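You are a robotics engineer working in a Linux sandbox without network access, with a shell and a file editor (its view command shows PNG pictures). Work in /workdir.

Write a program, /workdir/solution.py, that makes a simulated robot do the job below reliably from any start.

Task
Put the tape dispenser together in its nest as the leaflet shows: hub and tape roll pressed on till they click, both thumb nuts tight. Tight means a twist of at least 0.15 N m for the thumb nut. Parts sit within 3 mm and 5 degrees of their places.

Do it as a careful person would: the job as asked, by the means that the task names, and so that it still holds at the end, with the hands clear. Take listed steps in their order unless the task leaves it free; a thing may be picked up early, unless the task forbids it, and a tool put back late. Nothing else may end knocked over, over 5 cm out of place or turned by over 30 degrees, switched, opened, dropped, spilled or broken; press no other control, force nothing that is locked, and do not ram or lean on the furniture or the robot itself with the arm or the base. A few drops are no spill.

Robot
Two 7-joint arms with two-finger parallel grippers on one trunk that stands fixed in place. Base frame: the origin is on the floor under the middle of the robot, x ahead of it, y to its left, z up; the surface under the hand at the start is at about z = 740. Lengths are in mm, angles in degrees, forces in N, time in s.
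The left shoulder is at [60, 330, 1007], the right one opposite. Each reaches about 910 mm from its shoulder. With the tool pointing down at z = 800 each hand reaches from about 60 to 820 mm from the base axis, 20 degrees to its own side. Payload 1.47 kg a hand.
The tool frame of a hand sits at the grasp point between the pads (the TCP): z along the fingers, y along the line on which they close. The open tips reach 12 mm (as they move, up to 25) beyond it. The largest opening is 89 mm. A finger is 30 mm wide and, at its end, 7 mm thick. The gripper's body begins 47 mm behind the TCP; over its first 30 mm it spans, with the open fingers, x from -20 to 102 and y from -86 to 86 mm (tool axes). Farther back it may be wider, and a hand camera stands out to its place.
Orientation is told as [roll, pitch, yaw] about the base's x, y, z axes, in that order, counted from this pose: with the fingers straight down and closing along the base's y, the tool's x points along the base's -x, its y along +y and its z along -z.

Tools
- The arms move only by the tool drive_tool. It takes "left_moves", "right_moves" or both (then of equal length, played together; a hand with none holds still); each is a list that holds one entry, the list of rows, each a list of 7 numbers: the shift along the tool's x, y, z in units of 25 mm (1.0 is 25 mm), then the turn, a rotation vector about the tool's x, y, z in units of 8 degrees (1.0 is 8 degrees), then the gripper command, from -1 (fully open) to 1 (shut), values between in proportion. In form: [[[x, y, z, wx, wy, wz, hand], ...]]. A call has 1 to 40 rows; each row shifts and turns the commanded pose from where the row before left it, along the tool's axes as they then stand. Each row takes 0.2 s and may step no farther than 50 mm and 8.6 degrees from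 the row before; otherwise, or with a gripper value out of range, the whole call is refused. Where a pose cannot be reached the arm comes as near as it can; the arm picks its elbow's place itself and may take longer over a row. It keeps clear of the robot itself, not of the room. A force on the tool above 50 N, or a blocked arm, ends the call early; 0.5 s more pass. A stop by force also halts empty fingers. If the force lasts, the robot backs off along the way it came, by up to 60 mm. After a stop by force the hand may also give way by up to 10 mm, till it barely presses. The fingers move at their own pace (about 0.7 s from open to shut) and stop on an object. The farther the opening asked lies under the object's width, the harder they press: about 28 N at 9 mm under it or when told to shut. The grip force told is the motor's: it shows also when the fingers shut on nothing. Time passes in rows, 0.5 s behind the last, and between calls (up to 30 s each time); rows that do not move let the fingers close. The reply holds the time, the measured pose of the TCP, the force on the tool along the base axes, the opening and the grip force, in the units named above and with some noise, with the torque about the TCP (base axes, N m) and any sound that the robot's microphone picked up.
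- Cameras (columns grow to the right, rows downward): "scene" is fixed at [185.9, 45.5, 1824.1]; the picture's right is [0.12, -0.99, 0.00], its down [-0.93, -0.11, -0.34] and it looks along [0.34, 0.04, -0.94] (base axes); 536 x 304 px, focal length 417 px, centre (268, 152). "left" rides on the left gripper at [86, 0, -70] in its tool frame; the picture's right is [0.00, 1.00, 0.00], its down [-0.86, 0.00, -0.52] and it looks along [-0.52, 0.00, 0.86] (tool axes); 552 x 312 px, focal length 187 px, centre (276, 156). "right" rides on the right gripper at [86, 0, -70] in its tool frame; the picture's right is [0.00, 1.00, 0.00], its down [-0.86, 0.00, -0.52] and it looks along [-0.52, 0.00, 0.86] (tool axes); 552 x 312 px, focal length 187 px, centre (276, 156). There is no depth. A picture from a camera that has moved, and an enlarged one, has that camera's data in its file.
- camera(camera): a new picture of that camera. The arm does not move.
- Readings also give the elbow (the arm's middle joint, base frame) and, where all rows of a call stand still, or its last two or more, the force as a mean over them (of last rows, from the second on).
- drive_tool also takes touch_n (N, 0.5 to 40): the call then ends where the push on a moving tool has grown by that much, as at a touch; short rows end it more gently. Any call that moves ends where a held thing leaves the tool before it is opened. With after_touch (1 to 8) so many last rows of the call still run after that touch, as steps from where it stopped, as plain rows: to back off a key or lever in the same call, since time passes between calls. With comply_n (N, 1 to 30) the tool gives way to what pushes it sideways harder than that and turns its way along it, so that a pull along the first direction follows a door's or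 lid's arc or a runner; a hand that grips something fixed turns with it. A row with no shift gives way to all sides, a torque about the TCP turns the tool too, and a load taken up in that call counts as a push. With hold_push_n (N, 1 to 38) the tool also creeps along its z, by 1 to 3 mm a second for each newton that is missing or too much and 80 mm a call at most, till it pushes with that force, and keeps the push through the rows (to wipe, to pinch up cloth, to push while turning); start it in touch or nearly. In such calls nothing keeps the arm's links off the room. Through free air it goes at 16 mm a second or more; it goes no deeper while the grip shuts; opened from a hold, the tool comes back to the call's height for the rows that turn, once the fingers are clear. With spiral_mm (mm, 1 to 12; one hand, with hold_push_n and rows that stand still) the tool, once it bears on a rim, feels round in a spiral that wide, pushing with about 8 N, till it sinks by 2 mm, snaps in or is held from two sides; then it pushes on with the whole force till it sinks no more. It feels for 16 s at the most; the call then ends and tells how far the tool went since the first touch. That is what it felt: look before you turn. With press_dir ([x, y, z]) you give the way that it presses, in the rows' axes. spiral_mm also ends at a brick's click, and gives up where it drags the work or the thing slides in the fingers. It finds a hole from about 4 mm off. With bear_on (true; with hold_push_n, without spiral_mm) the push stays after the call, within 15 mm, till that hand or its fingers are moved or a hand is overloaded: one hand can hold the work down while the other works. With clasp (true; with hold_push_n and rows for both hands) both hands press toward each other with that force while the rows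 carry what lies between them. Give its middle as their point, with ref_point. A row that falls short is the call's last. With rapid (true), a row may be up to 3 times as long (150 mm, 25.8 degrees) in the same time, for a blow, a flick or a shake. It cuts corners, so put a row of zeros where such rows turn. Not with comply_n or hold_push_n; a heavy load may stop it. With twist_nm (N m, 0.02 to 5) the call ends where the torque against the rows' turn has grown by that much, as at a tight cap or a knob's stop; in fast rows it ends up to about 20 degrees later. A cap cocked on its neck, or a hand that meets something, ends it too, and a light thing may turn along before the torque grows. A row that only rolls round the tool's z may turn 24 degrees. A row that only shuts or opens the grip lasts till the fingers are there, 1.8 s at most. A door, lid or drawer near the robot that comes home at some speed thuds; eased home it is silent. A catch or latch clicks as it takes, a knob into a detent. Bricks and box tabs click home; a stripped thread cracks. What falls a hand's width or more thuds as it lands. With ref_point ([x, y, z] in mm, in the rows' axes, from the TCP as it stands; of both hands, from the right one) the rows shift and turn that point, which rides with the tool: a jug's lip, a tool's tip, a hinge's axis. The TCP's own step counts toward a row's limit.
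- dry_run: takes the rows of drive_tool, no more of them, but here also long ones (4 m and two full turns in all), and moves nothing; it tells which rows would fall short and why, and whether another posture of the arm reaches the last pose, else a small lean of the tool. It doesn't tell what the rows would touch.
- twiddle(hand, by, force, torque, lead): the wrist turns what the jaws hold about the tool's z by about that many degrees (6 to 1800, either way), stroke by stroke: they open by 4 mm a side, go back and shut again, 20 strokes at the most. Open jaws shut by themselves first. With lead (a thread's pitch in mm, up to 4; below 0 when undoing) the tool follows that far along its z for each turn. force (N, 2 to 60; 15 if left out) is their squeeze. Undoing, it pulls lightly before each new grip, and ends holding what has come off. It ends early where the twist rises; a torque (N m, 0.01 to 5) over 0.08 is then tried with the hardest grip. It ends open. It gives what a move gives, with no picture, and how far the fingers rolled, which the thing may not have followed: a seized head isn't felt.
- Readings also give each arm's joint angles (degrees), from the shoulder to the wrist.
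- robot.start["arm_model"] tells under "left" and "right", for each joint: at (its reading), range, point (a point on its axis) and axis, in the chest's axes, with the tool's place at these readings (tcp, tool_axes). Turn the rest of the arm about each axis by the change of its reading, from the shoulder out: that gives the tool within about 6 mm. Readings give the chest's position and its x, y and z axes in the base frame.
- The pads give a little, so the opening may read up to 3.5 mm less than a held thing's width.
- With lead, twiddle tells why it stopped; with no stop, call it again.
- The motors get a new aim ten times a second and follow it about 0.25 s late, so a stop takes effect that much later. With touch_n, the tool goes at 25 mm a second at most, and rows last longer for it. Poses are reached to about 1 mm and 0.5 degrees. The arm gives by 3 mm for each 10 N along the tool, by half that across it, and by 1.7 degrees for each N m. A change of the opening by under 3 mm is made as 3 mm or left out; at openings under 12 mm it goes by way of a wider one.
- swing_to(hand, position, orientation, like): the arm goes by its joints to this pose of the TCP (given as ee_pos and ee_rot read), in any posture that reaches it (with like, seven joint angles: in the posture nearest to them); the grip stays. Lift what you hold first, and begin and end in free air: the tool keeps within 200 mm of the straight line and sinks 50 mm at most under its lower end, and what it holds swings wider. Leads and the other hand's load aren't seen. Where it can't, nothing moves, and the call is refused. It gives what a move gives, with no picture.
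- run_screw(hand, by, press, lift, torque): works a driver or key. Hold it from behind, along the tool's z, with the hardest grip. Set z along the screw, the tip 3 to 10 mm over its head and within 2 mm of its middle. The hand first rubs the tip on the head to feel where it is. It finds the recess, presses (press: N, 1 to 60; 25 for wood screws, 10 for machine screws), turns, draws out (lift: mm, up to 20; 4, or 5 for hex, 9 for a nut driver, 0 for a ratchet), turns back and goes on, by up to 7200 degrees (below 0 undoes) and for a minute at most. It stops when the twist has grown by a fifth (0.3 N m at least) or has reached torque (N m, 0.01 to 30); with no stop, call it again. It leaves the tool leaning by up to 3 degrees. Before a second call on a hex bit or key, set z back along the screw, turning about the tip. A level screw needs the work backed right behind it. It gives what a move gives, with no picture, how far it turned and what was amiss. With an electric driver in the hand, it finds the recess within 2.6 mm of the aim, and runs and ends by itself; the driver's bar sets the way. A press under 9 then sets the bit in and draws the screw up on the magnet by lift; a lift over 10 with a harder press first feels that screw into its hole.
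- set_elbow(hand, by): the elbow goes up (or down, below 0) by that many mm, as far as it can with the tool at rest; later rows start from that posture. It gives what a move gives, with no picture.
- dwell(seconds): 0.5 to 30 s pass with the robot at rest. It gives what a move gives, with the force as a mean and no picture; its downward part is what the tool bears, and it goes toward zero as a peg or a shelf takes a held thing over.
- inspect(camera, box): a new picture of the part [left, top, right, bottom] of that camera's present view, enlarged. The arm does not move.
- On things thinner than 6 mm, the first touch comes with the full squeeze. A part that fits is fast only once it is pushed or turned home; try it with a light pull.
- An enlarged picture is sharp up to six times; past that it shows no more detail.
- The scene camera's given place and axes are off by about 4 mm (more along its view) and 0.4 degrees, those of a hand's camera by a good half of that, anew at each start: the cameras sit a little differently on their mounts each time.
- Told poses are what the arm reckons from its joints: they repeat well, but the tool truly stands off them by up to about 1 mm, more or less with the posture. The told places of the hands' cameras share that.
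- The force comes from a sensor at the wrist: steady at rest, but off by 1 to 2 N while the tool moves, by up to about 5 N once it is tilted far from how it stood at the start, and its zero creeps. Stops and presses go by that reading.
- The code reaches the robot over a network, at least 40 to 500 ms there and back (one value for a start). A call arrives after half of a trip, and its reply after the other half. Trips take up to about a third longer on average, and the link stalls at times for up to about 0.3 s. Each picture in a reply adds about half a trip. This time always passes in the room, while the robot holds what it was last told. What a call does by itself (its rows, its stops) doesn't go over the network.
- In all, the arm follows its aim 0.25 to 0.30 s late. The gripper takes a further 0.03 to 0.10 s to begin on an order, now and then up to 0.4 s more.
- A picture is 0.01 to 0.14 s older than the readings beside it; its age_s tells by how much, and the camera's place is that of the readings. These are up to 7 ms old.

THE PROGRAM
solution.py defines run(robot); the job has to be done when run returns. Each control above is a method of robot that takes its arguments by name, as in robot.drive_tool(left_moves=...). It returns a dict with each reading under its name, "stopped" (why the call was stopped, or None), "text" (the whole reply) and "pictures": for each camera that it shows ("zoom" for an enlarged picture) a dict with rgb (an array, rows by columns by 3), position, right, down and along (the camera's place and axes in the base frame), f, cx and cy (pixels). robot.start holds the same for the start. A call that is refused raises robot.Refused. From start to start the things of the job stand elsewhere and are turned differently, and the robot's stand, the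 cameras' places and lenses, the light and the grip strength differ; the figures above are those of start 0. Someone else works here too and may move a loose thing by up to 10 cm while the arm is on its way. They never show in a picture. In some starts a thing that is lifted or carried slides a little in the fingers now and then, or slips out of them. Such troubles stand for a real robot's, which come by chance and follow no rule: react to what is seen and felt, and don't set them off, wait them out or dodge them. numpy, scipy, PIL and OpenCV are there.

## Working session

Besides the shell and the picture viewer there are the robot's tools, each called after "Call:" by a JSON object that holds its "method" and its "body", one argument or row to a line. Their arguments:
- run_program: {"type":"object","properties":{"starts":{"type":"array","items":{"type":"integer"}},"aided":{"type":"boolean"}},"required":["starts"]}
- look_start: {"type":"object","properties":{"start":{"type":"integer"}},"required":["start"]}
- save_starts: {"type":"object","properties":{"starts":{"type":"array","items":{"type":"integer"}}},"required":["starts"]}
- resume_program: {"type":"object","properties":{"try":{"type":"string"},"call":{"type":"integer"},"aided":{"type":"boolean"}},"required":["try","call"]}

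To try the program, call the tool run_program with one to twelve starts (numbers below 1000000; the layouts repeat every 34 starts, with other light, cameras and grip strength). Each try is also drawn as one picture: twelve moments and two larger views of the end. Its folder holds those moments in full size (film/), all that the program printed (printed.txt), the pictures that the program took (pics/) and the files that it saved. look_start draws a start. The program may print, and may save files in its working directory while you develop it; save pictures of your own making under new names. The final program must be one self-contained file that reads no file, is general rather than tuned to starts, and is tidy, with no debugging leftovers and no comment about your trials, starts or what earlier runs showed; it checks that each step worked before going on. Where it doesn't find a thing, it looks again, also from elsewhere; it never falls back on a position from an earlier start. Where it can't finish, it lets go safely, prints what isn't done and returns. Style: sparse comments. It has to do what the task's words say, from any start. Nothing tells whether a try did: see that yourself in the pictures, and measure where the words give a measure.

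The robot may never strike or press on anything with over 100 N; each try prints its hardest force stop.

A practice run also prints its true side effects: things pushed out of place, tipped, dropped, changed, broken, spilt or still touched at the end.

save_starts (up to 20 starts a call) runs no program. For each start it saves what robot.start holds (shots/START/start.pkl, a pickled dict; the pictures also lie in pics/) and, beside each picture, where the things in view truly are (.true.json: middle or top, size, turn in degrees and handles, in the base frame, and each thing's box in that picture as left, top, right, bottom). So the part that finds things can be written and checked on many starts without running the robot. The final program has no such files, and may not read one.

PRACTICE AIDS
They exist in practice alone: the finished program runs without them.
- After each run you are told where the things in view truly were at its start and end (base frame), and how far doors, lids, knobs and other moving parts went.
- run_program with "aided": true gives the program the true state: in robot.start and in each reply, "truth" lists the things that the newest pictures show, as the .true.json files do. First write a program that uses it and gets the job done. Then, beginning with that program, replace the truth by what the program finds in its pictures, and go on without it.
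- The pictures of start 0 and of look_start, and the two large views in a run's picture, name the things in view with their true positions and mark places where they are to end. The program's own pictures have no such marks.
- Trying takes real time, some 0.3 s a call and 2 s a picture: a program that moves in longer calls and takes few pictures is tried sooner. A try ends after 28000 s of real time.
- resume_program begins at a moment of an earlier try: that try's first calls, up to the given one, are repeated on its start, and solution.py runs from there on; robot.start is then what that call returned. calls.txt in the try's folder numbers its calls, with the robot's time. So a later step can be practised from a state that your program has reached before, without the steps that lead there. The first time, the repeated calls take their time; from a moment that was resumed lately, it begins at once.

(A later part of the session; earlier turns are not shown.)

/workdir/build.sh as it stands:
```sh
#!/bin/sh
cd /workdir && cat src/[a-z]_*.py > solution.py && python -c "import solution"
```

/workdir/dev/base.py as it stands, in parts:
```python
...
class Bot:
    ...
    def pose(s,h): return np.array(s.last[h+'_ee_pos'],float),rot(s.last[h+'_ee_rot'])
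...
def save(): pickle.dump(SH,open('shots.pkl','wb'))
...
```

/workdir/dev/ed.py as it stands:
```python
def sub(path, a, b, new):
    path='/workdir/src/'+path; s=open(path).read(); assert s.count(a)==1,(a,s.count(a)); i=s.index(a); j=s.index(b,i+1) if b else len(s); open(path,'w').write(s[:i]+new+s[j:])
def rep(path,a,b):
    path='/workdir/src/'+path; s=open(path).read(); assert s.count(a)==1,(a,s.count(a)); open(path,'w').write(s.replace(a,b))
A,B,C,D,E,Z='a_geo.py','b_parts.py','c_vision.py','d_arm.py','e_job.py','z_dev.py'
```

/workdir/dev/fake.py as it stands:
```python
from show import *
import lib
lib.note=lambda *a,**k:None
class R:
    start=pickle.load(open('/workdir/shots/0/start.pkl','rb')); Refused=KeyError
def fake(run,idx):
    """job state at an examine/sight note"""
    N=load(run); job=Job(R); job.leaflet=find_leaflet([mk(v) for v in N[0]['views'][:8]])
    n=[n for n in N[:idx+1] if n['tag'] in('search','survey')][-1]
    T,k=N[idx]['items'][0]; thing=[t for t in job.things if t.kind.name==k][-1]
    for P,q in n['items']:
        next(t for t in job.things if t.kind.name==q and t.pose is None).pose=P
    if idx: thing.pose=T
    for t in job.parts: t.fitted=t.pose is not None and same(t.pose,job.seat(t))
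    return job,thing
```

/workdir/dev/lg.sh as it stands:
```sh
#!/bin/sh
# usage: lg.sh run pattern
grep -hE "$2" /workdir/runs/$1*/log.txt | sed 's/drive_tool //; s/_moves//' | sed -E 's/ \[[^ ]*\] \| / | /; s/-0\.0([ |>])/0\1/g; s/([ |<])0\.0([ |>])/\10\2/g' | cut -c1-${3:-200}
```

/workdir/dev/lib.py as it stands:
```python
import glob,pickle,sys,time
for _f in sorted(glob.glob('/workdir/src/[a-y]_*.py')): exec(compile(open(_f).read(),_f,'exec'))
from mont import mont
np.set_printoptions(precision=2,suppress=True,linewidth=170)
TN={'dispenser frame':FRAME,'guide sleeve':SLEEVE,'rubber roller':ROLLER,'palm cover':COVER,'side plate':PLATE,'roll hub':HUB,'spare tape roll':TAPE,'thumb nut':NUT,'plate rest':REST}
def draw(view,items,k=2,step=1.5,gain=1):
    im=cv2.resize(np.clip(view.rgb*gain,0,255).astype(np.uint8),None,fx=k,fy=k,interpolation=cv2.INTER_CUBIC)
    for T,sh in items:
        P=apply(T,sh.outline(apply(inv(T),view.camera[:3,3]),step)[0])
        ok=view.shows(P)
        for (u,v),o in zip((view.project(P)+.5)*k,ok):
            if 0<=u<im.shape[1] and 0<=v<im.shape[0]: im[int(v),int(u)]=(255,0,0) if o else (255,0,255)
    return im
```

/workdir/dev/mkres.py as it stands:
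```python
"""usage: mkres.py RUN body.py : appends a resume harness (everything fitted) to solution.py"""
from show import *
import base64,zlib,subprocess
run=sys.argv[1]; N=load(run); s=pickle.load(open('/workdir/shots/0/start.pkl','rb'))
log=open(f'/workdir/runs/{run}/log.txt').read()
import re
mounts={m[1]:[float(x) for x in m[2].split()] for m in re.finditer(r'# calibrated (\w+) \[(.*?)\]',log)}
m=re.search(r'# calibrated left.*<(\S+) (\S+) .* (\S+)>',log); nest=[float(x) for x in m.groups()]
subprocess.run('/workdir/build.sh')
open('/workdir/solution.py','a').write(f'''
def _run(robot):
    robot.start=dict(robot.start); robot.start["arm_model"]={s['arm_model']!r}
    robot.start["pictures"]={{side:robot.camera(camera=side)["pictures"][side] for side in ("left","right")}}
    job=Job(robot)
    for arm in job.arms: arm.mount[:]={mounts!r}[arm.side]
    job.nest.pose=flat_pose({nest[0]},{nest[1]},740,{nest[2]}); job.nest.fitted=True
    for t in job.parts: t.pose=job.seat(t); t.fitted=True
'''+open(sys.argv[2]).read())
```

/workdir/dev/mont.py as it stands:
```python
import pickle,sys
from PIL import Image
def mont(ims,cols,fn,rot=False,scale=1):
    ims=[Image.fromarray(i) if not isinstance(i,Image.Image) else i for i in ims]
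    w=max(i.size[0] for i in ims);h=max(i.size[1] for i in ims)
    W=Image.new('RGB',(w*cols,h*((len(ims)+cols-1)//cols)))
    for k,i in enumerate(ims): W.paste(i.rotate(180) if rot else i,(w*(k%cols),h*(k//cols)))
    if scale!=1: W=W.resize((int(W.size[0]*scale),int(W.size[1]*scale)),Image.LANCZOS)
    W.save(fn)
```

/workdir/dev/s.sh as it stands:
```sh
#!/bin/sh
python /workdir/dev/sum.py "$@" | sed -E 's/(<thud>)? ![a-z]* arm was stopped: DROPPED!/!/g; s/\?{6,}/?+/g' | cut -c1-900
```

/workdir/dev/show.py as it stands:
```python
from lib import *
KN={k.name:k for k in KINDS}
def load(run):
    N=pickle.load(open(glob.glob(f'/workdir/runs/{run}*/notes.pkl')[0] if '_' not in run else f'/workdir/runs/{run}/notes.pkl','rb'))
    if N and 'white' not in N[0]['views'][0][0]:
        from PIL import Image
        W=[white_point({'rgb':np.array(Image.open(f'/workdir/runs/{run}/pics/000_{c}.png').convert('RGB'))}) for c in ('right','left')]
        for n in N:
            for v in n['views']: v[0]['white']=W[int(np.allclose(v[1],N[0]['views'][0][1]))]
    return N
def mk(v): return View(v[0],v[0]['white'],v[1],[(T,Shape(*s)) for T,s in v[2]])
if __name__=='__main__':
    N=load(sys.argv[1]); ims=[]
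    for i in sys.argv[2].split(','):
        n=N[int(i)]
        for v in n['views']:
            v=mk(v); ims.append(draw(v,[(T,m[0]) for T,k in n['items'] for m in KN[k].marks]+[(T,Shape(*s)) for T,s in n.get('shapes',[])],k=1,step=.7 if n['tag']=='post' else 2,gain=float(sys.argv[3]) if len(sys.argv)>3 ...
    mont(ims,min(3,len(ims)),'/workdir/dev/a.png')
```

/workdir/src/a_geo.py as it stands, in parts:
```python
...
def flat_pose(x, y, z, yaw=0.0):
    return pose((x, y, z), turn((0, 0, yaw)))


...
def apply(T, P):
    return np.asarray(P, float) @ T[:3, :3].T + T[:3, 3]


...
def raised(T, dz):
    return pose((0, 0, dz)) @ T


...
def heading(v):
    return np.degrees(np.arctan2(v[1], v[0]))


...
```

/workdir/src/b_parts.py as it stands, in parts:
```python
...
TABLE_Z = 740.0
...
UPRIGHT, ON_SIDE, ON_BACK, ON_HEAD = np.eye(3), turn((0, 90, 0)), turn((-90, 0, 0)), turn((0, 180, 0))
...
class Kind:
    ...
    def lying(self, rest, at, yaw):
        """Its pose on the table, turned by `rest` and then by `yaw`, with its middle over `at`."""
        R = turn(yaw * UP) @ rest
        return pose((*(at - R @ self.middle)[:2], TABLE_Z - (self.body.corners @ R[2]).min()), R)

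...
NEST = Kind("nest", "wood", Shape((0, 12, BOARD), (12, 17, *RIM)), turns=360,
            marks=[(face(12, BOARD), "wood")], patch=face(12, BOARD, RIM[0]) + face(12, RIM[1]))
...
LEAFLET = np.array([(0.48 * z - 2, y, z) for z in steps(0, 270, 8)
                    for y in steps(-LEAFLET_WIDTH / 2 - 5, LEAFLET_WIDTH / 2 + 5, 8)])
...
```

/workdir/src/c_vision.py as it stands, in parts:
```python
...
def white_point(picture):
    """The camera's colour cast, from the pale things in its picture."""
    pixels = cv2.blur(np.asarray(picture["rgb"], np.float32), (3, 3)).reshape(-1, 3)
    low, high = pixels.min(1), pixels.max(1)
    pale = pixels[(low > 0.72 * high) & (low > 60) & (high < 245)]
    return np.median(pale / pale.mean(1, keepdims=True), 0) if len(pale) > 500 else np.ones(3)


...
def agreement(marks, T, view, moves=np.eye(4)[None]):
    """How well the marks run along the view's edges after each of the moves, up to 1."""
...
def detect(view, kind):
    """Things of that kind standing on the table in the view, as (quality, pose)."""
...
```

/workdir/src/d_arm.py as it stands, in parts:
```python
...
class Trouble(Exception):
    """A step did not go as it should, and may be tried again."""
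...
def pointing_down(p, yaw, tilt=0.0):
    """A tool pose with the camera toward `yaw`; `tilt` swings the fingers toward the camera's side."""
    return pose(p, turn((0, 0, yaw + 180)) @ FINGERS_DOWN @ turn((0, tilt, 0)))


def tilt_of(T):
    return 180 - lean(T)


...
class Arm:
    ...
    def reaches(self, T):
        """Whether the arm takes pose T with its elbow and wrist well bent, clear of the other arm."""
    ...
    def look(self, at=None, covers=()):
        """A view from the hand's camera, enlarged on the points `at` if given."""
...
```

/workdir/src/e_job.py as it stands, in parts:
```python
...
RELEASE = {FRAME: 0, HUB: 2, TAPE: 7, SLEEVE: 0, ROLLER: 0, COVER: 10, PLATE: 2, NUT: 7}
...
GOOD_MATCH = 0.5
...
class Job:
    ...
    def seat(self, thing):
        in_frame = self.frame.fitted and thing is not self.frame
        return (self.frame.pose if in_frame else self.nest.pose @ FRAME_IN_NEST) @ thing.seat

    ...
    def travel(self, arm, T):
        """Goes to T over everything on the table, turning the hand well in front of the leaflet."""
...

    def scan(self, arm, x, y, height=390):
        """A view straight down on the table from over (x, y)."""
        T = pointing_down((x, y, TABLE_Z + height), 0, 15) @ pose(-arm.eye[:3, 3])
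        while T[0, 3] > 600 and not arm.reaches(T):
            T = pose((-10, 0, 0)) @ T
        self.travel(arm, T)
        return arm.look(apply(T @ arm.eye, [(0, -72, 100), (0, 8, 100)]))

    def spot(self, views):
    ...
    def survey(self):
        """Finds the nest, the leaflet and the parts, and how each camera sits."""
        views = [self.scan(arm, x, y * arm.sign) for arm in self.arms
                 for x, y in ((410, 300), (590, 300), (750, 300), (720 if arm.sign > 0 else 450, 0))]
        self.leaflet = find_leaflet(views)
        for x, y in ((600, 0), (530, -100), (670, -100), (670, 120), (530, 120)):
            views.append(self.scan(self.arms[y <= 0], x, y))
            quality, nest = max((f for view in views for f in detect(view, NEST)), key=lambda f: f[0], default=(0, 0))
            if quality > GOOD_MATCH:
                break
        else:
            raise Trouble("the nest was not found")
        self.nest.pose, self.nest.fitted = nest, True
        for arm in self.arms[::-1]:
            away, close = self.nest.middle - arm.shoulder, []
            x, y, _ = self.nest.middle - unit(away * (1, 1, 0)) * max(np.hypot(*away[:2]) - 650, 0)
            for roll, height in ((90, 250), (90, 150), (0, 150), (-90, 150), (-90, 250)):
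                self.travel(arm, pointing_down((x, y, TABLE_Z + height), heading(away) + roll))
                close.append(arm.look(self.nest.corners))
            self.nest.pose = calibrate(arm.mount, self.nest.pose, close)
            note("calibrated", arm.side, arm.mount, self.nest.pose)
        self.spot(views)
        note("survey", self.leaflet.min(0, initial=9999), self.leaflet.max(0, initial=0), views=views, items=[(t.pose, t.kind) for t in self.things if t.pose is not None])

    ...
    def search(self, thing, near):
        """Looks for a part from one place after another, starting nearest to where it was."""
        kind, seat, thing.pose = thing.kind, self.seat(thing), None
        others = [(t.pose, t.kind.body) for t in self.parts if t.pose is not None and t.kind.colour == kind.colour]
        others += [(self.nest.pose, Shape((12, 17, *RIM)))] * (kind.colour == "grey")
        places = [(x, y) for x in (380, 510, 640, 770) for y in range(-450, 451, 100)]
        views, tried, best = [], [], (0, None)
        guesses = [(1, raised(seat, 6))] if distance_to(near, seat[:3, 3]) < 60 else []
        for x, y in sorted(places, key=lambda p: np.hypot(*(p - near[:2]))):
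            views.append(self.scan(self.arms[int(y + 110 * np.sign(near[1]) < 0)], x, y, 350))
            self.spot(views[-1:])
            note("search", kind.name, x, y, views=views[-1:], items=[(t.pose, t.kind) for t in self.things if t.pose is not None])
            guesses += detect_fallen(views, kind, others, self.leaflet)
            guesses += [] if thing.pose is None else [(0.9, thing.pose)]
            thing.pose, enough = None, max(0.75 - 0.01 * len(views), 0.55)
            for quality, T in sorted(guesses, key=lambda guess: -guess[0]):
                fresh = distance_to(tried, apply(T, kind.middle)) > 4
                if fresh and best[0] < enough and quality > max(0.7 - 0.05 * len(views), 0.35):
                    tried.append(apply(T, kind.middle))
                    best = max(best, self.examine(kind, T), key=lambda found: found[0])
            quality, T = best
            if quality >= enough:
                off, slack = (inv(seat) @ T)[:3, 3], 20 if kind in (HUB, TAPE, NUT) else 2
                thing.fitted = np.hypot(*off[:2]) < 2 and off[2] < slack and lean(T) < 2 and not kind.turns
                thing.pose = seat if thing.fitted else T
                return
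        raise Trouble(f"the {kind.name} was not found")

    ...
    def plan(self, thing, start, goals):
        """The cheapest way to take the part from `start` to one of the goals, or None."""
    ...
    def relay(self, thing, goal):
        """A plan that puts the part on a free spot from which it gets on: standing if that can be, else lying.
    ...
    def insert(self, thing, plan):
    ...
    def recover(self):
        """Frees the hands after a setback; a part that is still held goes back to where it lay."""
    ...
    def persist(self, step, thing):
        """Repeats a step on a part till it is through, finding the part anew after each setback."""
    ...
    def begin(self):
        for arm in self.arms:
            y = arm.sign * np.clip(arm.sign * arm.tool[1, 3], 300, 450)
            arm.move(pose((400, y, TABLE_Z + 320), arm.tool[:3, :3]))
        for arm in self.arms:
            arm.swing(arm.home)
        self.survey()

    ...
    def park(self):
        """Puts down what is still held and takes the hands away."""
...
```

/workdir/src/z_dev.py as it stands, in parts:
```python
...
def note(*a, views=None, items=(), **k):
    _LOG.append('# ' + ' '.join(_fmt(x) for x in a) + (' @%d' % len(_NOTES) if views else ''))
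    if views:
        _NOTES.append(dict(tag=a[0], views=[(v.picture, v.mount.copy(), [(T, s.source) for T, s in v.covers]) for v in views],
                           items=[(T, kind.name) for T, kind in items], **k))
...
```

```bash
cd /workdir/dev && cat > /tmp/e.py <<'E'
from ed import *
sub(E,'    def scan(self, arm, x, y, height=390):','        self.travel(arm, T)\n        return arm.look(apply(T @ arm.eye','''    def scan(self, arm, x, y, height=390):
        """A view down on the table round (x, y), from a place that neither folds nor stretches the arm."""
        for stand in range(int(np.clip(x, 490, 770)), 480, -10):
            T = pointing_down((stand, y, TABLE_Z + height), 0, 15 + heading((height, x - stand)))
            T = T @ pose(-arm.eye[:3, 3])
            if T[0, 3] < 600 or arm.reaches(T):
                break
''')
rep(E,'for x in (380, 510, 640, 770) for y','for x in (380, 510, 640, 770, 890) for y')
E
PYTHONPATH=. python /tmp/e.py && cd .. && ./build.sh && cd dev && cat > t29.py <<'E'
from fake import *
import time
job=Job(R); job.leaflet=apply(flat_pose(852,82,740,-2),LEAFLET)
job.nest.pose=flat_pose(645,91,740,-90); job.nest.fitted=True
for k,thing in enumerate(job.parts[:8]):
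    out=[]
    for x in (850,875,903,930,960):
        row=''
        for yaw in ((0,90,180,270) if thing.kind.turns else (0,)):
            thing.pose=thing.kind.lying(UPRIGHT,np.array([x,-280,0]),yaw)
            goal=raised(job.seat(thing),RELEASE[thing.kind])
            p=job.plan(thing,thing.pose,[goal]); tag=''
            if not p or p.cost>33:
                q=job.relay(thing,goal); p,tag=(q,'*') if q else (p,'')
            row+=('%d%s'%(round(tilt_of(p.hold)),tag) if p else '-')+','
        out.append('%d:%s'%(x,row))
    print(thing.kind.name,*out,flush=True)
    thing.pose=job.seat(thing); thing.fitted=True
E
timeout 550 python t29.py
```

```text
frame 850:20*,28*,-,44*, 875:28*,36*,-,-, 903:36*,44*,-,-, 930:52*,-,-,-, 960:-,-,-,-,
hub 850:20, 875:28, 903:36*, 930:-, 960:-,
tape roll 850:20, 875:28, 903:36*, 930:44*, 960:-,
guide sleeve 850:20, 875:28*, 903:36*, 930:-, 960:-,
rubber roller 850:20, 875:28*, 903:36*, 930:-, 960:-,
palm cover 850:20*,36*,20,36*, 875:36*,44*,28*,52*, 903:36*,-,36*,-, 930:44*,-,44*,-, 960:-,-,-,-,
side plate 850:28*,28*,28,28, 875:36*,36*,36*,36*, 903:44*,44*,44*,44*, 930:-,-,-,-, 960:-,-,-,-,
thumb nut 850:20, 875:28, 903:36*, 930:-, 960:-,
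```

Call:
{"method": "run_program", "body": {
  "starts": [159]
}}

```text
start 159: the program ran to its end; ended at 1060 s after 727 calls; force stops 0; side effects: none; picture: runs/039_start159/film.png
truly, at the start (base frame, mm): dispenser frame middle [520.0, 312.0, 776.0], turned 14.0 degrees; guide sleeve middle [668.0, -18.0, 765.0], turned 153.0 degrees; rubber roller middle [648.0, 351.0, 765.0], turned 93.0 degrees; palm cover middle [793.0, 94.0, 765.0], turned 109.0 degrees; side plate middle [637.0, 112.0, 758.0], turned -150.0 degrees; roll hub middle [831.0, -237.0, 759.0], turned -143.0 degrees; spare tape roll middle [448.0, -136.0, 764.0], turned -132.0 degrees; thumb nut middle [619.0, -73.0, 746.0], turned -31.0 degrees; thumb nut middle [441.0, -301.0, 746.0], turned 50.0 degrees
truly, at the end (base frame, mm): dispenser frame middle [643.0, 91.0, 788.0], turned -90.0 degrees; guide sleeve middle [595.0, 119.0, 783.0], turned 170.0 degrees; rubber roller middle [607.0, 143.0, 783.0], turned -11.0 degrees; palm cover middle [678.0, 65.0, 783.0], turned -90.0 degrees; side plate middle [644.0, 130.0, 815.0], turned -90.0 degrees; roll hub middle [640.0, 65.0, 777.0], turned -97.0 degrees; spare tape roll middle [640.0, 65.0, 784.0], turned -100.0 degrees; thumb nut middle [607.0, 143.0, 818.0], turned -45.0 degrees; thumb nut middle [681.0, 108.0, 819.0], turned 26.0 degrees
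The dispenser is assembled.
```

```bash
cd /workdir/dev && ./s.sh 039; ./lg.sh 039_start159 '^# (plan hub|sight hub|TROUBLE|examine|search|survey|Lost|closed|in hand)|blocked|leant' 200 | head -30
```

```text
039:159  PLATE*l !held thing left tool!?{0.94 z752} PLATE*l FRAMEl..@ HUBr20. ROLLl. SLEEVEl. ROLLERl.. COVER*l20 COVERl..(-0.8) PLATEl !held thing left tool!?{0.95 z740} PLATEl[z4 p-0 m0.9]. NUTl. 2181 2220 NUTr20. 1945 2132 2174(-2.7)(-0.5)
# survey [842.50 -135.32 740.00] [987.03 298.94 1010.00] @0
# closed 11.90 <-0.3 0.4 0.3|-0.3 0 0.1>
# TROUBLE the left arm was stopped: stopped in row 9 (left hand): the held thing left the tool; the commanded pose is now the measured one 
# search side plate 640 50 @2
# examine side plate 0.94 <617.6 100.2 752.0|0 0 -142.8> @3
# closed 11.90 <0.5 0.6 0.5|-0.2 0.1 -0.1>
# in hand <-0.2 -0.1 0.3|0.1 -0.3 0.3> 0.90 11.90 @5
# closed 5.90 <0.5 -0.1 0.1|-0.1 -0.2 0.2>
# in hand <0.3 0.1 0.9|-0.1 0.5 2.0> 0.84 5.70 @7
# in hand <0.3 -0.1 -0.2|0.1 -0.2 -0.1> 0.87 5.70 @8
# in hand <0.3 0 -0.2|0 -0.1 0.1> 0.88 5.70 @9
# plan hub  22.45 right 0 20.00 37.50 <639.5 65.4 759.7|0 0.0 45.5>
# sight hub <831.4 -235.8 740.1|0 0 0> <-0.6 0 0.1|0 0 0> [0.96 0.92] @11
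# closed 19.70 <0.1 -0.1 0.6|0.1 -0.1 0.1>
# in hand <-0.4 0 -0.2|0.2 0 0.4> 0.74 19.70 @12
# in hand <0 0 0.0|0 0.0 0.1> 0.75 19.70 @14
# closed 14.00 <-0.1 -0.5 0.8|0 -0.1 0.2>
# in hand <-0.2 0.2 -0.7|0.2 -0.2 0.2> 0.95 14.00 @17
# in hand <0 0 -0.1|0 0 0> 0.95 14.00 @19
# closed 12.70 <0 -0.2 -0.8|-0.1 -0.1 0.1>
# in hand <0.3 0.2 -0.2|0.2 0.2 0> 0.91 12.70 @22
# in hand <0 0 0|0.1 0 0> 0.92 12.70 @24
# closed 28.10 <-0.1 -0.2 0.8|-0.1 0 -0.1>
# in hand <-0.1 -0.1 0.4|0.7 0.3 0> 0.85 28.10 @27
# in hand <-0.1 0 0.1|0 0.1 0> 0.87 28.10 @29
# closed 4.30 <-0.1 0.3 -0.3|-0.4 0.2 0>
# in hand <0.4 0.2 0|1.7 0 0.7> 0.87 4.30 @32
# closed 5.10 <-0.5 -0.3 0.1|-0.1 0.1 0.1>
# in hand <0 -0.4 0.8|0 0 0> 0.89 5.10 @34
# in hand <0.1 -0.1 0.1|0 0 0.1> 0.88 5.10 @36
```

```bash
cd /workdir/dev && sed -i 's/N=load(run); //' mkres.py && grep -B2 -A4 "fingers missed the hub" ../runs/038_start159/log.txt | cut -c1-130
cat > /tmp/body.py <<'E'
    for t in job.parts[1:]: t.pose=None; t.fitted=False
    job.recover()
    job.begin()
    hub=job.parts[1]; hub.pose=flat_pose(831.5,-236,740)
    try:
        job.persist(job.install,hub)
    finally:
        job.park()
E
python mkres.py 038_start159 /tmp/body.py
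```

```text
107 drive_tool right_moves=1 -> t=160.0 [827.6,-236.4,787.8] [0.2,20.2,-179.9] [-0.3,0.6,0.4] [-0.07,-0.01,-0.06] 0.0 [3.8,61.9,6.
108 drive_tool right_moves=1 -> t=161.3 [827.6,-236.4,787.8] [0.2,20.2,-179.9] [-0.4,0.4,0.4] [-0.04,-0.02,-0.05] 36.7 [3.8,61.9,6
# TROUBLE the fingers missed the hub 
109 drive_tool right_moves=11 -> t=164.1 [827.6,-235.8,869.0] [0.2,20.2,-179.9] [-0.3,0.3,0.1] [-0.04,-0.04,-0.04] 36.7 [3.7,55.6,
110 drive_tool right_moves=1 -> t=165.3 [827.6,-235.7,868.8] [0.2,20.2,-179.9] [-0.4,0.3,0.1] [-0.03,-0.05,-0.04] 88.8 [3.7,55.6,7
111 drive_tool right_moves=7 -> t=167.4 [704.3,-248.5,998.8] [0.2,15.1,-179.9] [-0.2,0.2,0.1] [-0.02,-0.02,-0.03] 88.8 [0.1,23.4,9
112 inspect camera=right box=[128 8 431 179] -> t=None  | 
```

Call:
{"method": "resume_program", "body": {
  "try": "038_start159",
  "call": 110
}}

```text
start 159: the program ran to its end; ended at 462 s after 186 calls; force stops 0; side effects: none; picture: runs/040_start159/film.png
truly, at the start (base frame, mm): dispenser frame middle [520.0, 312.0, 776.0], turned 14.0 degrees; guide sleeve middle [668.0, -18.0, 765.0], turned 153.0 degrees; rubber roller middle [648.0, 351.0, 765.0], turned 93.0 degrees; palm cover middle [793.0, 94.0, 765.0], turned 109.0 degrees; side plate middle [637.0, 112.0, 758.0], turned -150.0 degrees; roll hub middle [831.0, -237.0, 759.0], turned -143.0 degrees; spare tape roll middle [448.0, -136.0, 764.0], turned -132.0 degrees; thumb nut middle [619.0, -73.0, 746.0], turned -31.0 degrees; thumb nut middle [441.0, -301.0, 746.0], turned 50.0 degrees
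truly, at the end (base frame, mm): dispenser frame middle [643.0, 91.0, 788.0], turned -90.0 degrees; guide sleeve middle [668.0, -18.0, 765.0], turned 153.0 degrees; rubber roller middle [648.0, 351.0, 765.0], turned 93.0 degrees; palm cover middle [793.0, 94.0, 765.0], turned 109.0 degrees; side plate middle [513.0, 32.0, 746.0], turned -54.0 degrees; roll hub middle [645.0, 38.0, 777.0], turned -49.0 degrees; spare tape roll middle [448.0, -136.0, 764.0], turned -132.0 degrees; thumb nut middle [619.0, -73.0, 746.0], turned -31.0 degrees; thumb nut middle [441.0, -301.0, 746.0], turned 50.0 degrees
Traceback (most recent call last):
  File "solution.py", line 1661, in run
    try: _run(_Spy(robot))
         ~~~~^^^^^^^^^^^^^
  File "solution.py", line 1679, in _run
    job.persist(job.install,hub)
    ~~~~~~~~~~~^^^^^^^^^^^^^^^^^
  File "solution.py", line 1550, in persist
    raise Lost(setback or f"the {thing.kind.name} could not be taken")
<run_path>.Lost: the hub has not clicked
```

```bash
cd /workdir/dev && ./s.sh 040; ./lg.sh 040_start159 '^# (plan hub|sight hub|TROUBLE|examine|search|survey|Lost|closed|in hand|pressed)|blocked|leant|Error|reach' 220 | head -30
```

```text
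040:159  HUBr20?{0.95 z740} HUB*r36 HUBr..@[conf0.37] !hub has not clicked! !hub has not clicked! !hub has not clicked! !hub has not clicked! ###<run_path>.Lost: the hub has not clicked
# survey [846.25 -133.19 740.00] [983.33 299.00 1010.00] @0
# plan hub  22.51 right 0 20.00 37.50 <640.1 65.6 759.7|0 0.0 45.0>
# sight hub <823.6 -234.2 741.7|0 0 30.0> <-6.0 5.5 1.7|0 0 0> [0.02 0.02] @1
# search hub 890 -250 @2
# examine hub 0.95 <904.5 -251.7 740.0|0 0.0 1.5> @3
# plan hub relay 39.08 right 0 36.00 37.50 <380.0 0 740.0|0 0.0 105.0>
# sight hub <904.7 -251.5 741.0|0 0 1.5> <0.2 0.2 1.0|0 0 0> [0.96 0.92] @4
# closed 20.00 <0.6 0.2 -0.2|-0.1 -0.1 0>
# in hand <-1.3 -0.5 -0.7|0.1 0.4 0.2> 0.89 20.00 @5
# plan hub  2.43 right 0 0.00 37.50 <640.1 65.6 759.7|0 0.0 45.0>
# sight hub <380.8 -0.3 739.4|0 0 45.0> <0.3 -0.8 -0.6|0 0 0> [0.96 0.96] @6
# closed 20.00 <0.2 0.2 0.3|0 -0.2 0>
# in hand <-0.3 0.1 0.5|0 0.2 0> 0.76 20.00 @7
# in hand <-0.1 0 -0.1|-0.1 0.1 0> 0.73 20.00 @9
126 right=6 -> t=362.2 [647.3,46.6,821.7] [0.1,0.2,-147.6] [0.1,-0.2,1.0] [0.06,0.0,0.0] 0 | stopped in row 6 (right hand): the arm was blocked; the commanded pose is now the measured one
# pressed False 1.84
# TROUBLE the hub has not clicked 
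144 right=6 -> t=391.6 [647.3,45.7,821.7] [0.1,0.1,-177.5] [-0.8,-0.2,2.2] [-0.02,-0.02,-0.01] 0 | stopped in row 6 (right hand): the arm was blocked; the commanded pose is now the measured one
# pressed False 2.24
# TROUBLE the hub has not clicked 
162 right=5 -> t=421.9 [647.5,46.7,821.6] [0.3,0.1,-117.5] [-0.5,0.0,2.7] [-0.03,-0.02,0.01] 0 | stopped in row 5 (right hand): the arm was blocked; the commanded pose is now the measured one
# pressed False 2.94
# TROUBLE the hub has not clicked 
181 right=5 -> t=452.2 [647.1,46.3,821.7] [0.0,-0.1,-87.4] [-0.6,-0.4,0.9] [0.03,-0.03,0.0] 0 | stopped in row 5 (right hand): the arm was blocked; the commanded pose is now the measured one
# pressed False 1.84
# TROUBLE the hub has not clicked 
```

```bash
cd /workdir; n=$(grep -n "# in hand" runs/040_start159/log.txt | sed -n 2p | cut -d: -f1); sed -n $((n)),$((n+48))p runs/040_start159/log.txt | sed -E 's/drive_tool //; s/_moves//; s/ \[[^ ]*\] \| / | /' | cut -c1-260
```

```text
# in hand <-0.3 0.1 0.5|0.0 0.2 -0.0> 0.76 20.00 @7
98 right=3 touch_n=10 -> t=314.7 [640.4,65.3,852.3] [-0.1,0.2,-135.0] [-0.3,0.0,0.1] [0.01,-0.04,0.0] 20.0 | 
99 inspect camera=right box=[63 0 480 236] -> t=None  | 
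# nest <0.0 0.6 0.0|0.0 -0.0 0.0> -0.00
# frame <0.2 0.1 0.0|-0.0 -0.0 0.5> [0.32] @8
100 inspect camera=right box=[145 111 408 260] -> t=None  | 
# in hand <-0.1 -0.0 -0.1|-0.1 0.1 0.0> 0.73 20.00 @9
101 right=5 touch_n=10 -> t=317.3 [648.1,45.9,848.5] [-0.1,-0.2,-150.7] [-0.3,0.0,0.1] [-0.01,-0.04,-0.02] 20.0 | 
102 right=2 -> t=318.4 [647.2,46.7,845.7] [-0.1,-0.2,-150.6] [-0.3,-0.1,0.0] [0.01,-0.04,-0.01] 20.0 | 
103 right=2 -> t=319.4 [648.1,46.2,842.8] [-0.1,-0.2,-150.6] [-0.4,0.1,0.0] [0.0,-0.05,0.0] 20.0 | 
104 right=2 -> t=320.4 [648.0,46.3,839.5] [-0.1,-0.2,-150.6] [-0.4,0.0,-0.2] [0.02,-0.05,0.0] 20.0 | 
# settled [-0.08 -0.15 0.00] [0.20 -0.36 0.00]
105 right=17 touch_n=4 -> t=323.5 [647.5,45.9,815.5] [-0.1,-0.2,-150.6] [-0.8,-0.4,0.4] [0.03,-0.07,0.0] 19.7 | TOUCH
# down <-0.6 0.1 13.9|0.1 0.1 0.3> [-0.80 -0.40 0.40]
106 right=8 touch_n=8 -> t=325.0 [647.5,45.8,815.5] [-0.1,-0.2,-150.6] [-0.7,-0.2,0.4] [0.0,-0.06,0.0] 19.7 | TOUCH
# down <-0.6 -0.0 13.9|0.1 0.1 0.3> [-0.70 -0.20 0.40]
107 right=10 hold_push_n=8 spiral_mm=4 press_dir=[0.00 0.00 1.00] -> t=333.4 [645.2,38.5,801.9] [0.0,0.0,-148.0] [-0.2,-0.2,0.5] [0.02,-0.01,0.0] 19.7 | the right tool went since the first touch: [-2.9, -7.5, -13.8] / stopped in row 10 (right hand): it sank an
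# spiral <-6.0 -5.4 0.3|-0.0 -0.1 2.9> [-0.20 -0.20 0.50]
108 right=1 -> t=334.4 [646.4,35.2,801.8] [0.2,0.0,-148.2] [0.3,-3.8,0.7] [-0.01,-0.04,0.01] 27.3 | 
109 right=9 -> t=336.8 [646.2,35.5,864.9] [0.0,0.0,-148.0] [-0.5,-0.1,-0.1] [0.03,-0.07,-0.01] 27.5 | 
110 right=1 -> t=338.3 [646.2,35.5,864.7] [0.0,0.0,-148.0] [-0.5,-0.1,0.0] [0.02,-0.07,-0.01] 88.8 | 
111 inspect camera=right box=[167 79 368 193] -> t=None  | 
# confirm <1.9 2.2 8.6|-0.0 0.1 -0.0> 0.37 @10
112 right=3 -> t=339.7 [647.9,46.1,851.9] [0.0,0.1,-147.6] [-0.6,-0.1,0.2] [0.01,-0.08,-0.01] 88.8 | 
113 right=1 -> t=341.2 [647.9,46.0,852.0] [0.0,0.1,-147.6] [-0.5,-0.2,0.3] [0.03,-0.07,-0.01] 0.0 | 
114 right=2 touch_n=10 -> t=342.2 [647.9,46.1,852.9] [0.0,0.1,-147.6] [-0.5,0.0,0.2] [0.0,-0.07,-0.01] 0.0 | 
115 right=2 -> t=343.2 [646.8,46.9,849.8] [0.0,0.1,-147.6] [-0.3,0.1,0.2] [-0.01,-0.03,0.0] 0.0 | 
116 right=2 -> t=344.2 [648.0,45.8,847.0] [0.0,0.1,-147.6] [-0.3,-0.1,0.3] [0.02,-0.04,0.0] 0.0 | 
117 right=2 -> t=345.3 [647.7,47.5,843.9] [0.0,0.1,-147.6] [-0.2,-0.2,0.2] [0.03,-0.03,0.0] 0.0 | 
# settled [-0.08 -0.99 0.00] [0.04 -0.17 0.00]
118 right=13 touch_n=4 -> t=347.9 [647.6,46.4,821.6] [0.0,0.1,-147.6] [-0.7,-0.3,0.8] [0.02,-0.07,-0.01] 0.0 | TOUCH
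# top 1.64
119 right=6 hold_push_n=8 bear_on=True -> t=349.8 [647.7,46.9,821.7] [0.2,0.3,-147.6] [-0.1,0.0,8.2] [-0.01,0.0,-0.01] 0.0 | 
120 right=5 hold_push_n=14 bear_on=True -> t=351.4 [647.6,46.7,821.6] [-0.1,0.2,-147.6] [1.6,0.8,12.5] [0.0,-0.06,0.01] 0.0 | 
121 right=6 hold_push_n=20 bear_on=True -> t=353.3 [647.6,46.8,821.6] [0.0,0.0,-147.6] [-0.7,-0.2,19.8] [-0.02,-0.02,0.0] 0.0 | 
122 right=5 hold_push_n=25 bear_on=True -> t=354.9 [647.4,46.7,821.6] [0.0,0.3,-147.6] [1.0,0.8,24.4] [-0.04,0.04,0.01] 0.0 | 
123 right=5 hold_push_n=30 bear_on=True -> t=356.6 [647.4,46.8,821.6] [0.2,0.2,-147.6] [-1.2,-0.1,30.3] [-0.06,0.07,0.0] 0.0 | 
124 right=5 hold_push_n=34 bear_on=True -> t=358.3 [647.5,46.8,821.6] [0.1,0.1,-147.6] [-0.7,-0.6,34.3] [-0.07,0.06,0.02] 0.0 | 
125 right=5 hold_push_n=38 bear_on=True -> t=359.9 [647.4,46.7,821.6] [0.0,0.3,-147.6] [0.5,1.4,36.8] [-0.11,0.1,-0.01] 0.0 | 
126 right=6 -> t=362.2 [647.3,46.6,821.7] [0.1,0.2,-147.6] [0.1,-0.2,1.0] [0.06,0.0,0.0] 0.0 | stopped in row 6 (right hand): the arm was blocked; the commanded pose is now the measured one
127 right=1 -> t=363.1 [648.5,46.3,821.8] [0.1,0.2,-147.6] [-1.0,0.0,1.4] [0.01,-0.05,-0.01] 0.0 | 
# pressed False 1.84
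128 right=8 -> t=365.3 [649.0,46.6,864.4] [0.1,0.2,-147.6] [-0.5,0.1,-0.1] [0.0,-0.06,-0.01] 0.0 | 
129 right=1 -> t=367.0 [648.9,46.6,864.1] [0.1,0.2,-147.6] [-0.5,0.0,0.0] [0.01,-0.07,-0.01] 88.8 | 
# TROUBLE the hub has not clicked 
130 right=7 -> t=369.0 [648.1,47.1,852.3] [0.0,0.1,-177.5] [-0.5,-0.1,-0.1] [0.02,-0.06,-0.01] 88.8 | 
131 right=1 -> t=370.4 [648.1,47.1,852.3] [0.0,0.1,-177.5] [-0.4,0.0,-0.2] [0.01,-0.06,-0.01] 0.0 | 
132 right=2 touch_n=10 -> t=371.5 [648.0,47.1,853.2] [0.0,0.1,-177.5] [-0.4,-0.1,-0.1] [0.01,-0.06,-0.01] 0.0 | 
133 right=2 -> t=372.5 [647.7,46.1,850.6] [-0.1,0.1,-177.5] [-0.7,0.0,-0.2] [0.0,-0.1,0.0] 0.0 | 
```

```bash
cd /workdir; grep "^# calibrated" runs/040_start159/log.txt; grep -h "^# nest" runs/03[1-9]*/log.txt | awk '{printf "%.1f\n",$NF}' | sort | uniq -c; grep -h "^# frame" runs/03[1-9]*/log.txt | sed -E 's/.*\[(.*)\].*/\1/' | awk '{printf "%.1f\n",$1}' | sort | uniq -c | tr '\n' ' '; cd dev; python - <<'E'
from show import *
import lib
N=load('040_start159')
views=[mk(v) for v in N[0]['views']]
for i,v in enumerate(views):
    print(i,[(round(q,2),T[:2,3].round(1).tolist(),round(heading(T[:,0]),1)) for q,T in detect(v,NEST)])
E
```

```text
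# calibrated right [-0.52 0.78 1.50 -0.01 -0.05 -0.02] <645.0 91.7 740.0|0.0 0.0 -90.1>
# calibrated left [-1.12 -15.82 -1.39 0.63 -0.20 -0.12] <659.4 69.4 740.0|0.0 0.0 -106.4>
      2 0.8
    466 0.9
    187 1.0
      3 0.4       2 0.5       4 0.6      78 0.7     329 0.8     174 0.9 0 []
1 [(np.float64(0.05), [647.7, 59.6], np.float64(-70.6))]
2 [(np.float64(0.06), [613.0, 105.7], np.float64(178.3))]
3 [(np.float64(0.13), [688.2, 129.8], np.float64(96.4))]
4 []
5 []
6 []
7 []
8 [(np.float64(0.74), [646.0, 91.9], np.float64(-90.1))]
```

```bash
cd /workdir/dev; cat show.py | head -30; python - <<'E'
from show import *
import lib
for run in ('039_start159','040_start159'):
    N=load(run)
    print(run,[N[0]['views'][i][0]['white'].round(3) for i in (0,4)])
    print('  own',[white_point(N[0]['views'][i][0]).round(2) for i in range(9)])
ims=[]
for run in ('039_start159','040_start159'):
    v=mk(load(run)[0]['views'][3]); rgb=np.clip(v.rgb,0,255).astype(np.uint8)
    ims.append(np.hstack([rgb,np.dstack([v.masks['wood'],v.masks['table'],v.masks['grey']]).astype(np.uint8)*200]))
from PIL import Image; Image.fromarray(np.vstack(ims)).save('a.png')
E
```

```text
from lib import *
KN={k.name:k for k in KINDS}
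def load(run):
    N=pickle.load(open(glob.glob(f'/workdir/runs/{run}*/notes.pkl')[0] if '_' not in run else f'/workdir/runs/{run}/notes.pkl','rb'))
    if N and 'white' not in N[0]['views'][0][0]:
        from PIL import Image
        W=[white_point({'rgb':np.array(Image.open(f'/workdir/runs/{run}/pics/000_{c}.png').convert('RGB'))}) for c in ('right','left')]
        for n in N:
            for v in n['views']: v[0]['white']=W[int(np.allclose(v[1],N[0]['views'][0][1]))]
    return N
def mk(v): return View(v[0],v[0]['white'],v[1],[(T,Shape(*s)) for T,s in v[2]])
if __name__=='__main__':
    N=load(sys.argv[1]); ims=[]
    for i in sys.argv[2].split(','):
        n=N[int(i)]
        for v in n['views']:
            v=mk(v); ims.append(draw(v,[(T,m[0]) for T,k in n['items'] for m in KN[k].marks]+[(T,Shape(*s)) for T,s in n.get('shapes',[])],k=1,step=.7 if n['tag']=='post' else 2,gain=float(sys.argv[3]) if len(sys.argv)>3 else 1))
    mont(ims,min(3,len(ims)),'/workdir/dev/a.png')
039_start159 [array([0.97, 1.02, 1.02], dtype=float32), array([0.96, 1.02, 1.02], dtype=float32)]
  own [array([1.1 , 0.89, 1.02], dtype=float32), array([0.96, 0.99, 1.04], dtype=float32), array([0.98, 1.01, 1.01], dtype=float32), array([0.98, 1.01, 1.01], dtype=float32), array([1.1 , 0.89, 1.02], dtype=float32), array([0.94, 1.04, 1.  ], dtype=float32), array([0.97, 1.01, 1.02], dtype=float32), array([0.96, 1.02, 1.03], dtype=float32), array([1.12, 1.01, 0.87], dtype=float32)]
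040_start159 [array([1.1 , 0.88, 1.02], dtype=float32), array([0.97, 1.02, 1.01], dtype=float32)]
  own [array([1.1 , 0.88, 1.02], dtype=float32), array([0.96, 0.99, 1.04], dtype=float32), array([0.98, 1.01, 1.01], dtype=float32), array([0.98, 1.01, 1.01], dtype=float32), array([1.08, 0.92, 1.02], dtype=float32), array([0.94, 1.04, 1.  ], dtype=float32), array([0.97, 1.01, 1.02], dtype=float32), array([0.95, 1.02, 1.05], dtype=float32), array([1.07, 1.01, 0.92], dtype=float32)]
```

View /workdir/dev/a.png

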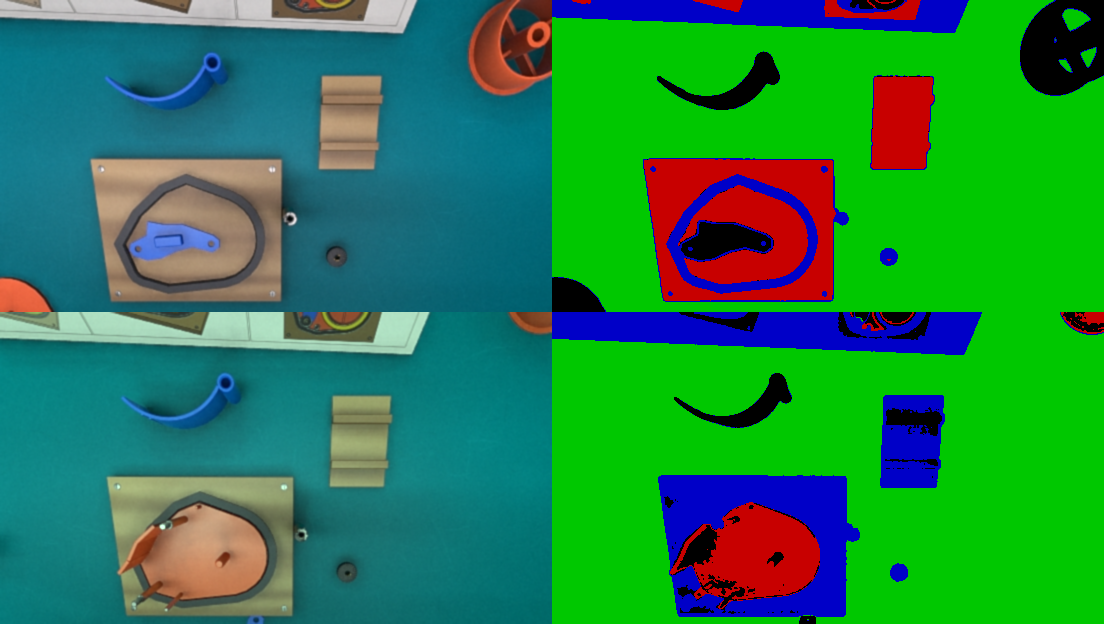

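```bash
cd /workdir/dev; python - <<'E'
from lib import *
import json
rows=[]
for d in sorted(glob.glob('/workdir/shots/*/'),key=lambda s:int(s.split('/')[-2])):
    s=pickle.load(open(d+'start.pkl','rb'))
    for c in ('left','right'):
        p=s['pictures'][c]; w=white_point(p)
        px=cv2.blur(np.float32(p['rgb']),(3,3)); lo,hi=px.min(2),px.max(2); pale=(lo>.72*hi)&(lo>60)&(hi<245)
        f=glob.glob(d+f'**/*{c}*.true.json',recursive=True)
        ref=None;frac=0
        if f:
            t=json.load(open(f[0])); t=t if isinstance(t,list) else t.get('things',t.get('truth',[]))
            b=[x for x in t if 'leaflet' in x['name']]
            if b:
                l,tp,r,bt=[int(v) for v in b[0]['box']]; m=np.zeros_like(pale); m[tp:bt,l:r]=1; m&=pale&(lo>np.percentile(lo[tp:bt,l:r],70))
                if m.sum()>100: q=px[m]; ref=np.median(q/q.mean(1,keepdims=True),0); frac=m.sum()/pale.sum()
        rows.append((np.abs(w-1).max(),d.split('/')[-2],c,w.round(2),None if ref is None else ref.round(2),pale.sum()))
print(len(rows),'with ref',sum(r[4] is not None for r in rows))
for r in sorted(rows,key=lambda r:-r[0])[:8]: print(*r[1:])
print('fewest pale',sorted(r[5] for r in rows)[:6])
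print('diff to leaflet',np.sort([np.abs(r[3]-r[4]).max() for r in rows if r[4] is not None])[-8:])
E
python - <<'E'
import sys; sys.path.insert(0,'/workdir/dev')
from PIL import Image; import glob
fs=[glob.glob(f'/workdir/shots/{s}/**/*{c}.png',recursive=True) for s,c in ((0,'left'),(31,'left'),(5010,'left'),(5010,'right'),(5015,'right'),(13,'right'))]
import pickle,numpy as np
ims=[pickle.load(open(f'/workdir/shots/{s}/start.pkl','rb'))['pictures'][c]['rgb'] for s,c in ((0,'left'),(31,'left'),(5010,'left'),(5010,'right'),(5015,'right'),(13,'right'))]
Image.fromarray(np.vstack([np.hstack(ims[:3]),np.hstack(ims[3:])]).astype(np.uint8)).resize((1100,415)).save('/workdir/dev/a.png')
E
```

```text
108 with ref 2
28 left [0.91 1.03 1.06] None 30963
5015 left [0.91 1.05 1.04] None 26769
5018 left [0.92 1.03 1.06] None 33101
7 left [0.92 1.03 1.05] None 20953
13 left [0.93 1.04 1.03] None 28967
5 left [0.93 1.02 1.04] None 38247
14 right [0.93 1.02 1.05] None 42209
7 right [0.93 1.04 1.03] None 35229
fewest pale [np.int64(16756), np.int64(17397), np.int64(18507), np.int64(18711), np.int64(19915), np.int64(19938)]
diff to leaflet [0.01 0.03]
```

View /workdir/dev/a.png

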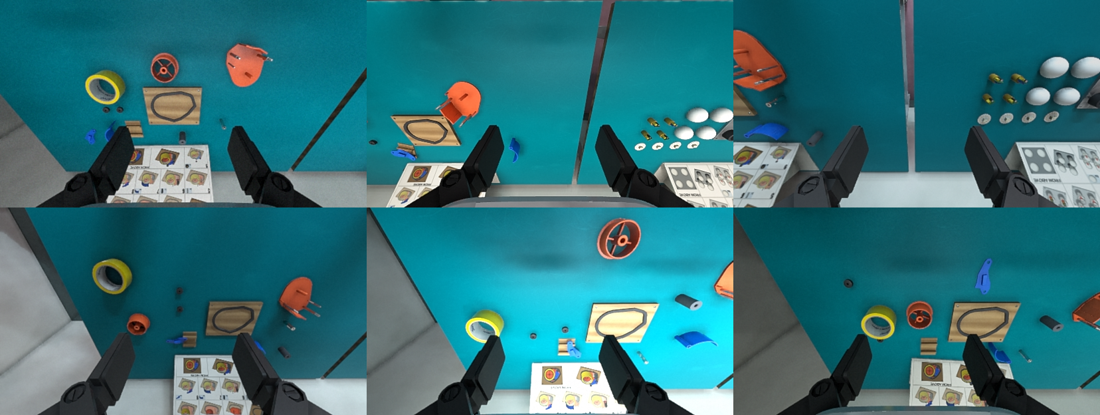

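```bash
cd /workdir/dev && cat > /tmp/e.py <<'E'
from ed import *
rep(E,'''            note("calibrated", arm.side, arm.mount, self.nest.pose)
''','''            note("calibrated", arm.side, arm.mount, self.nest.pose, np.mean([agreement(NEST.marks, self.nest.pose, view) for view in close]))
            if np.mean([agreement(NEST.marks, self.nest.pose, view) for view in close]) < GOOD_MATCH:
                arm.mount[:] = 0
                raise Trouble(f"the {arm.side} camera does not make out the nest")
''')
E
PYTHONPATH=. python /tmp/e.py && cd .. && ./build.sh
```

```text
(no output)
```

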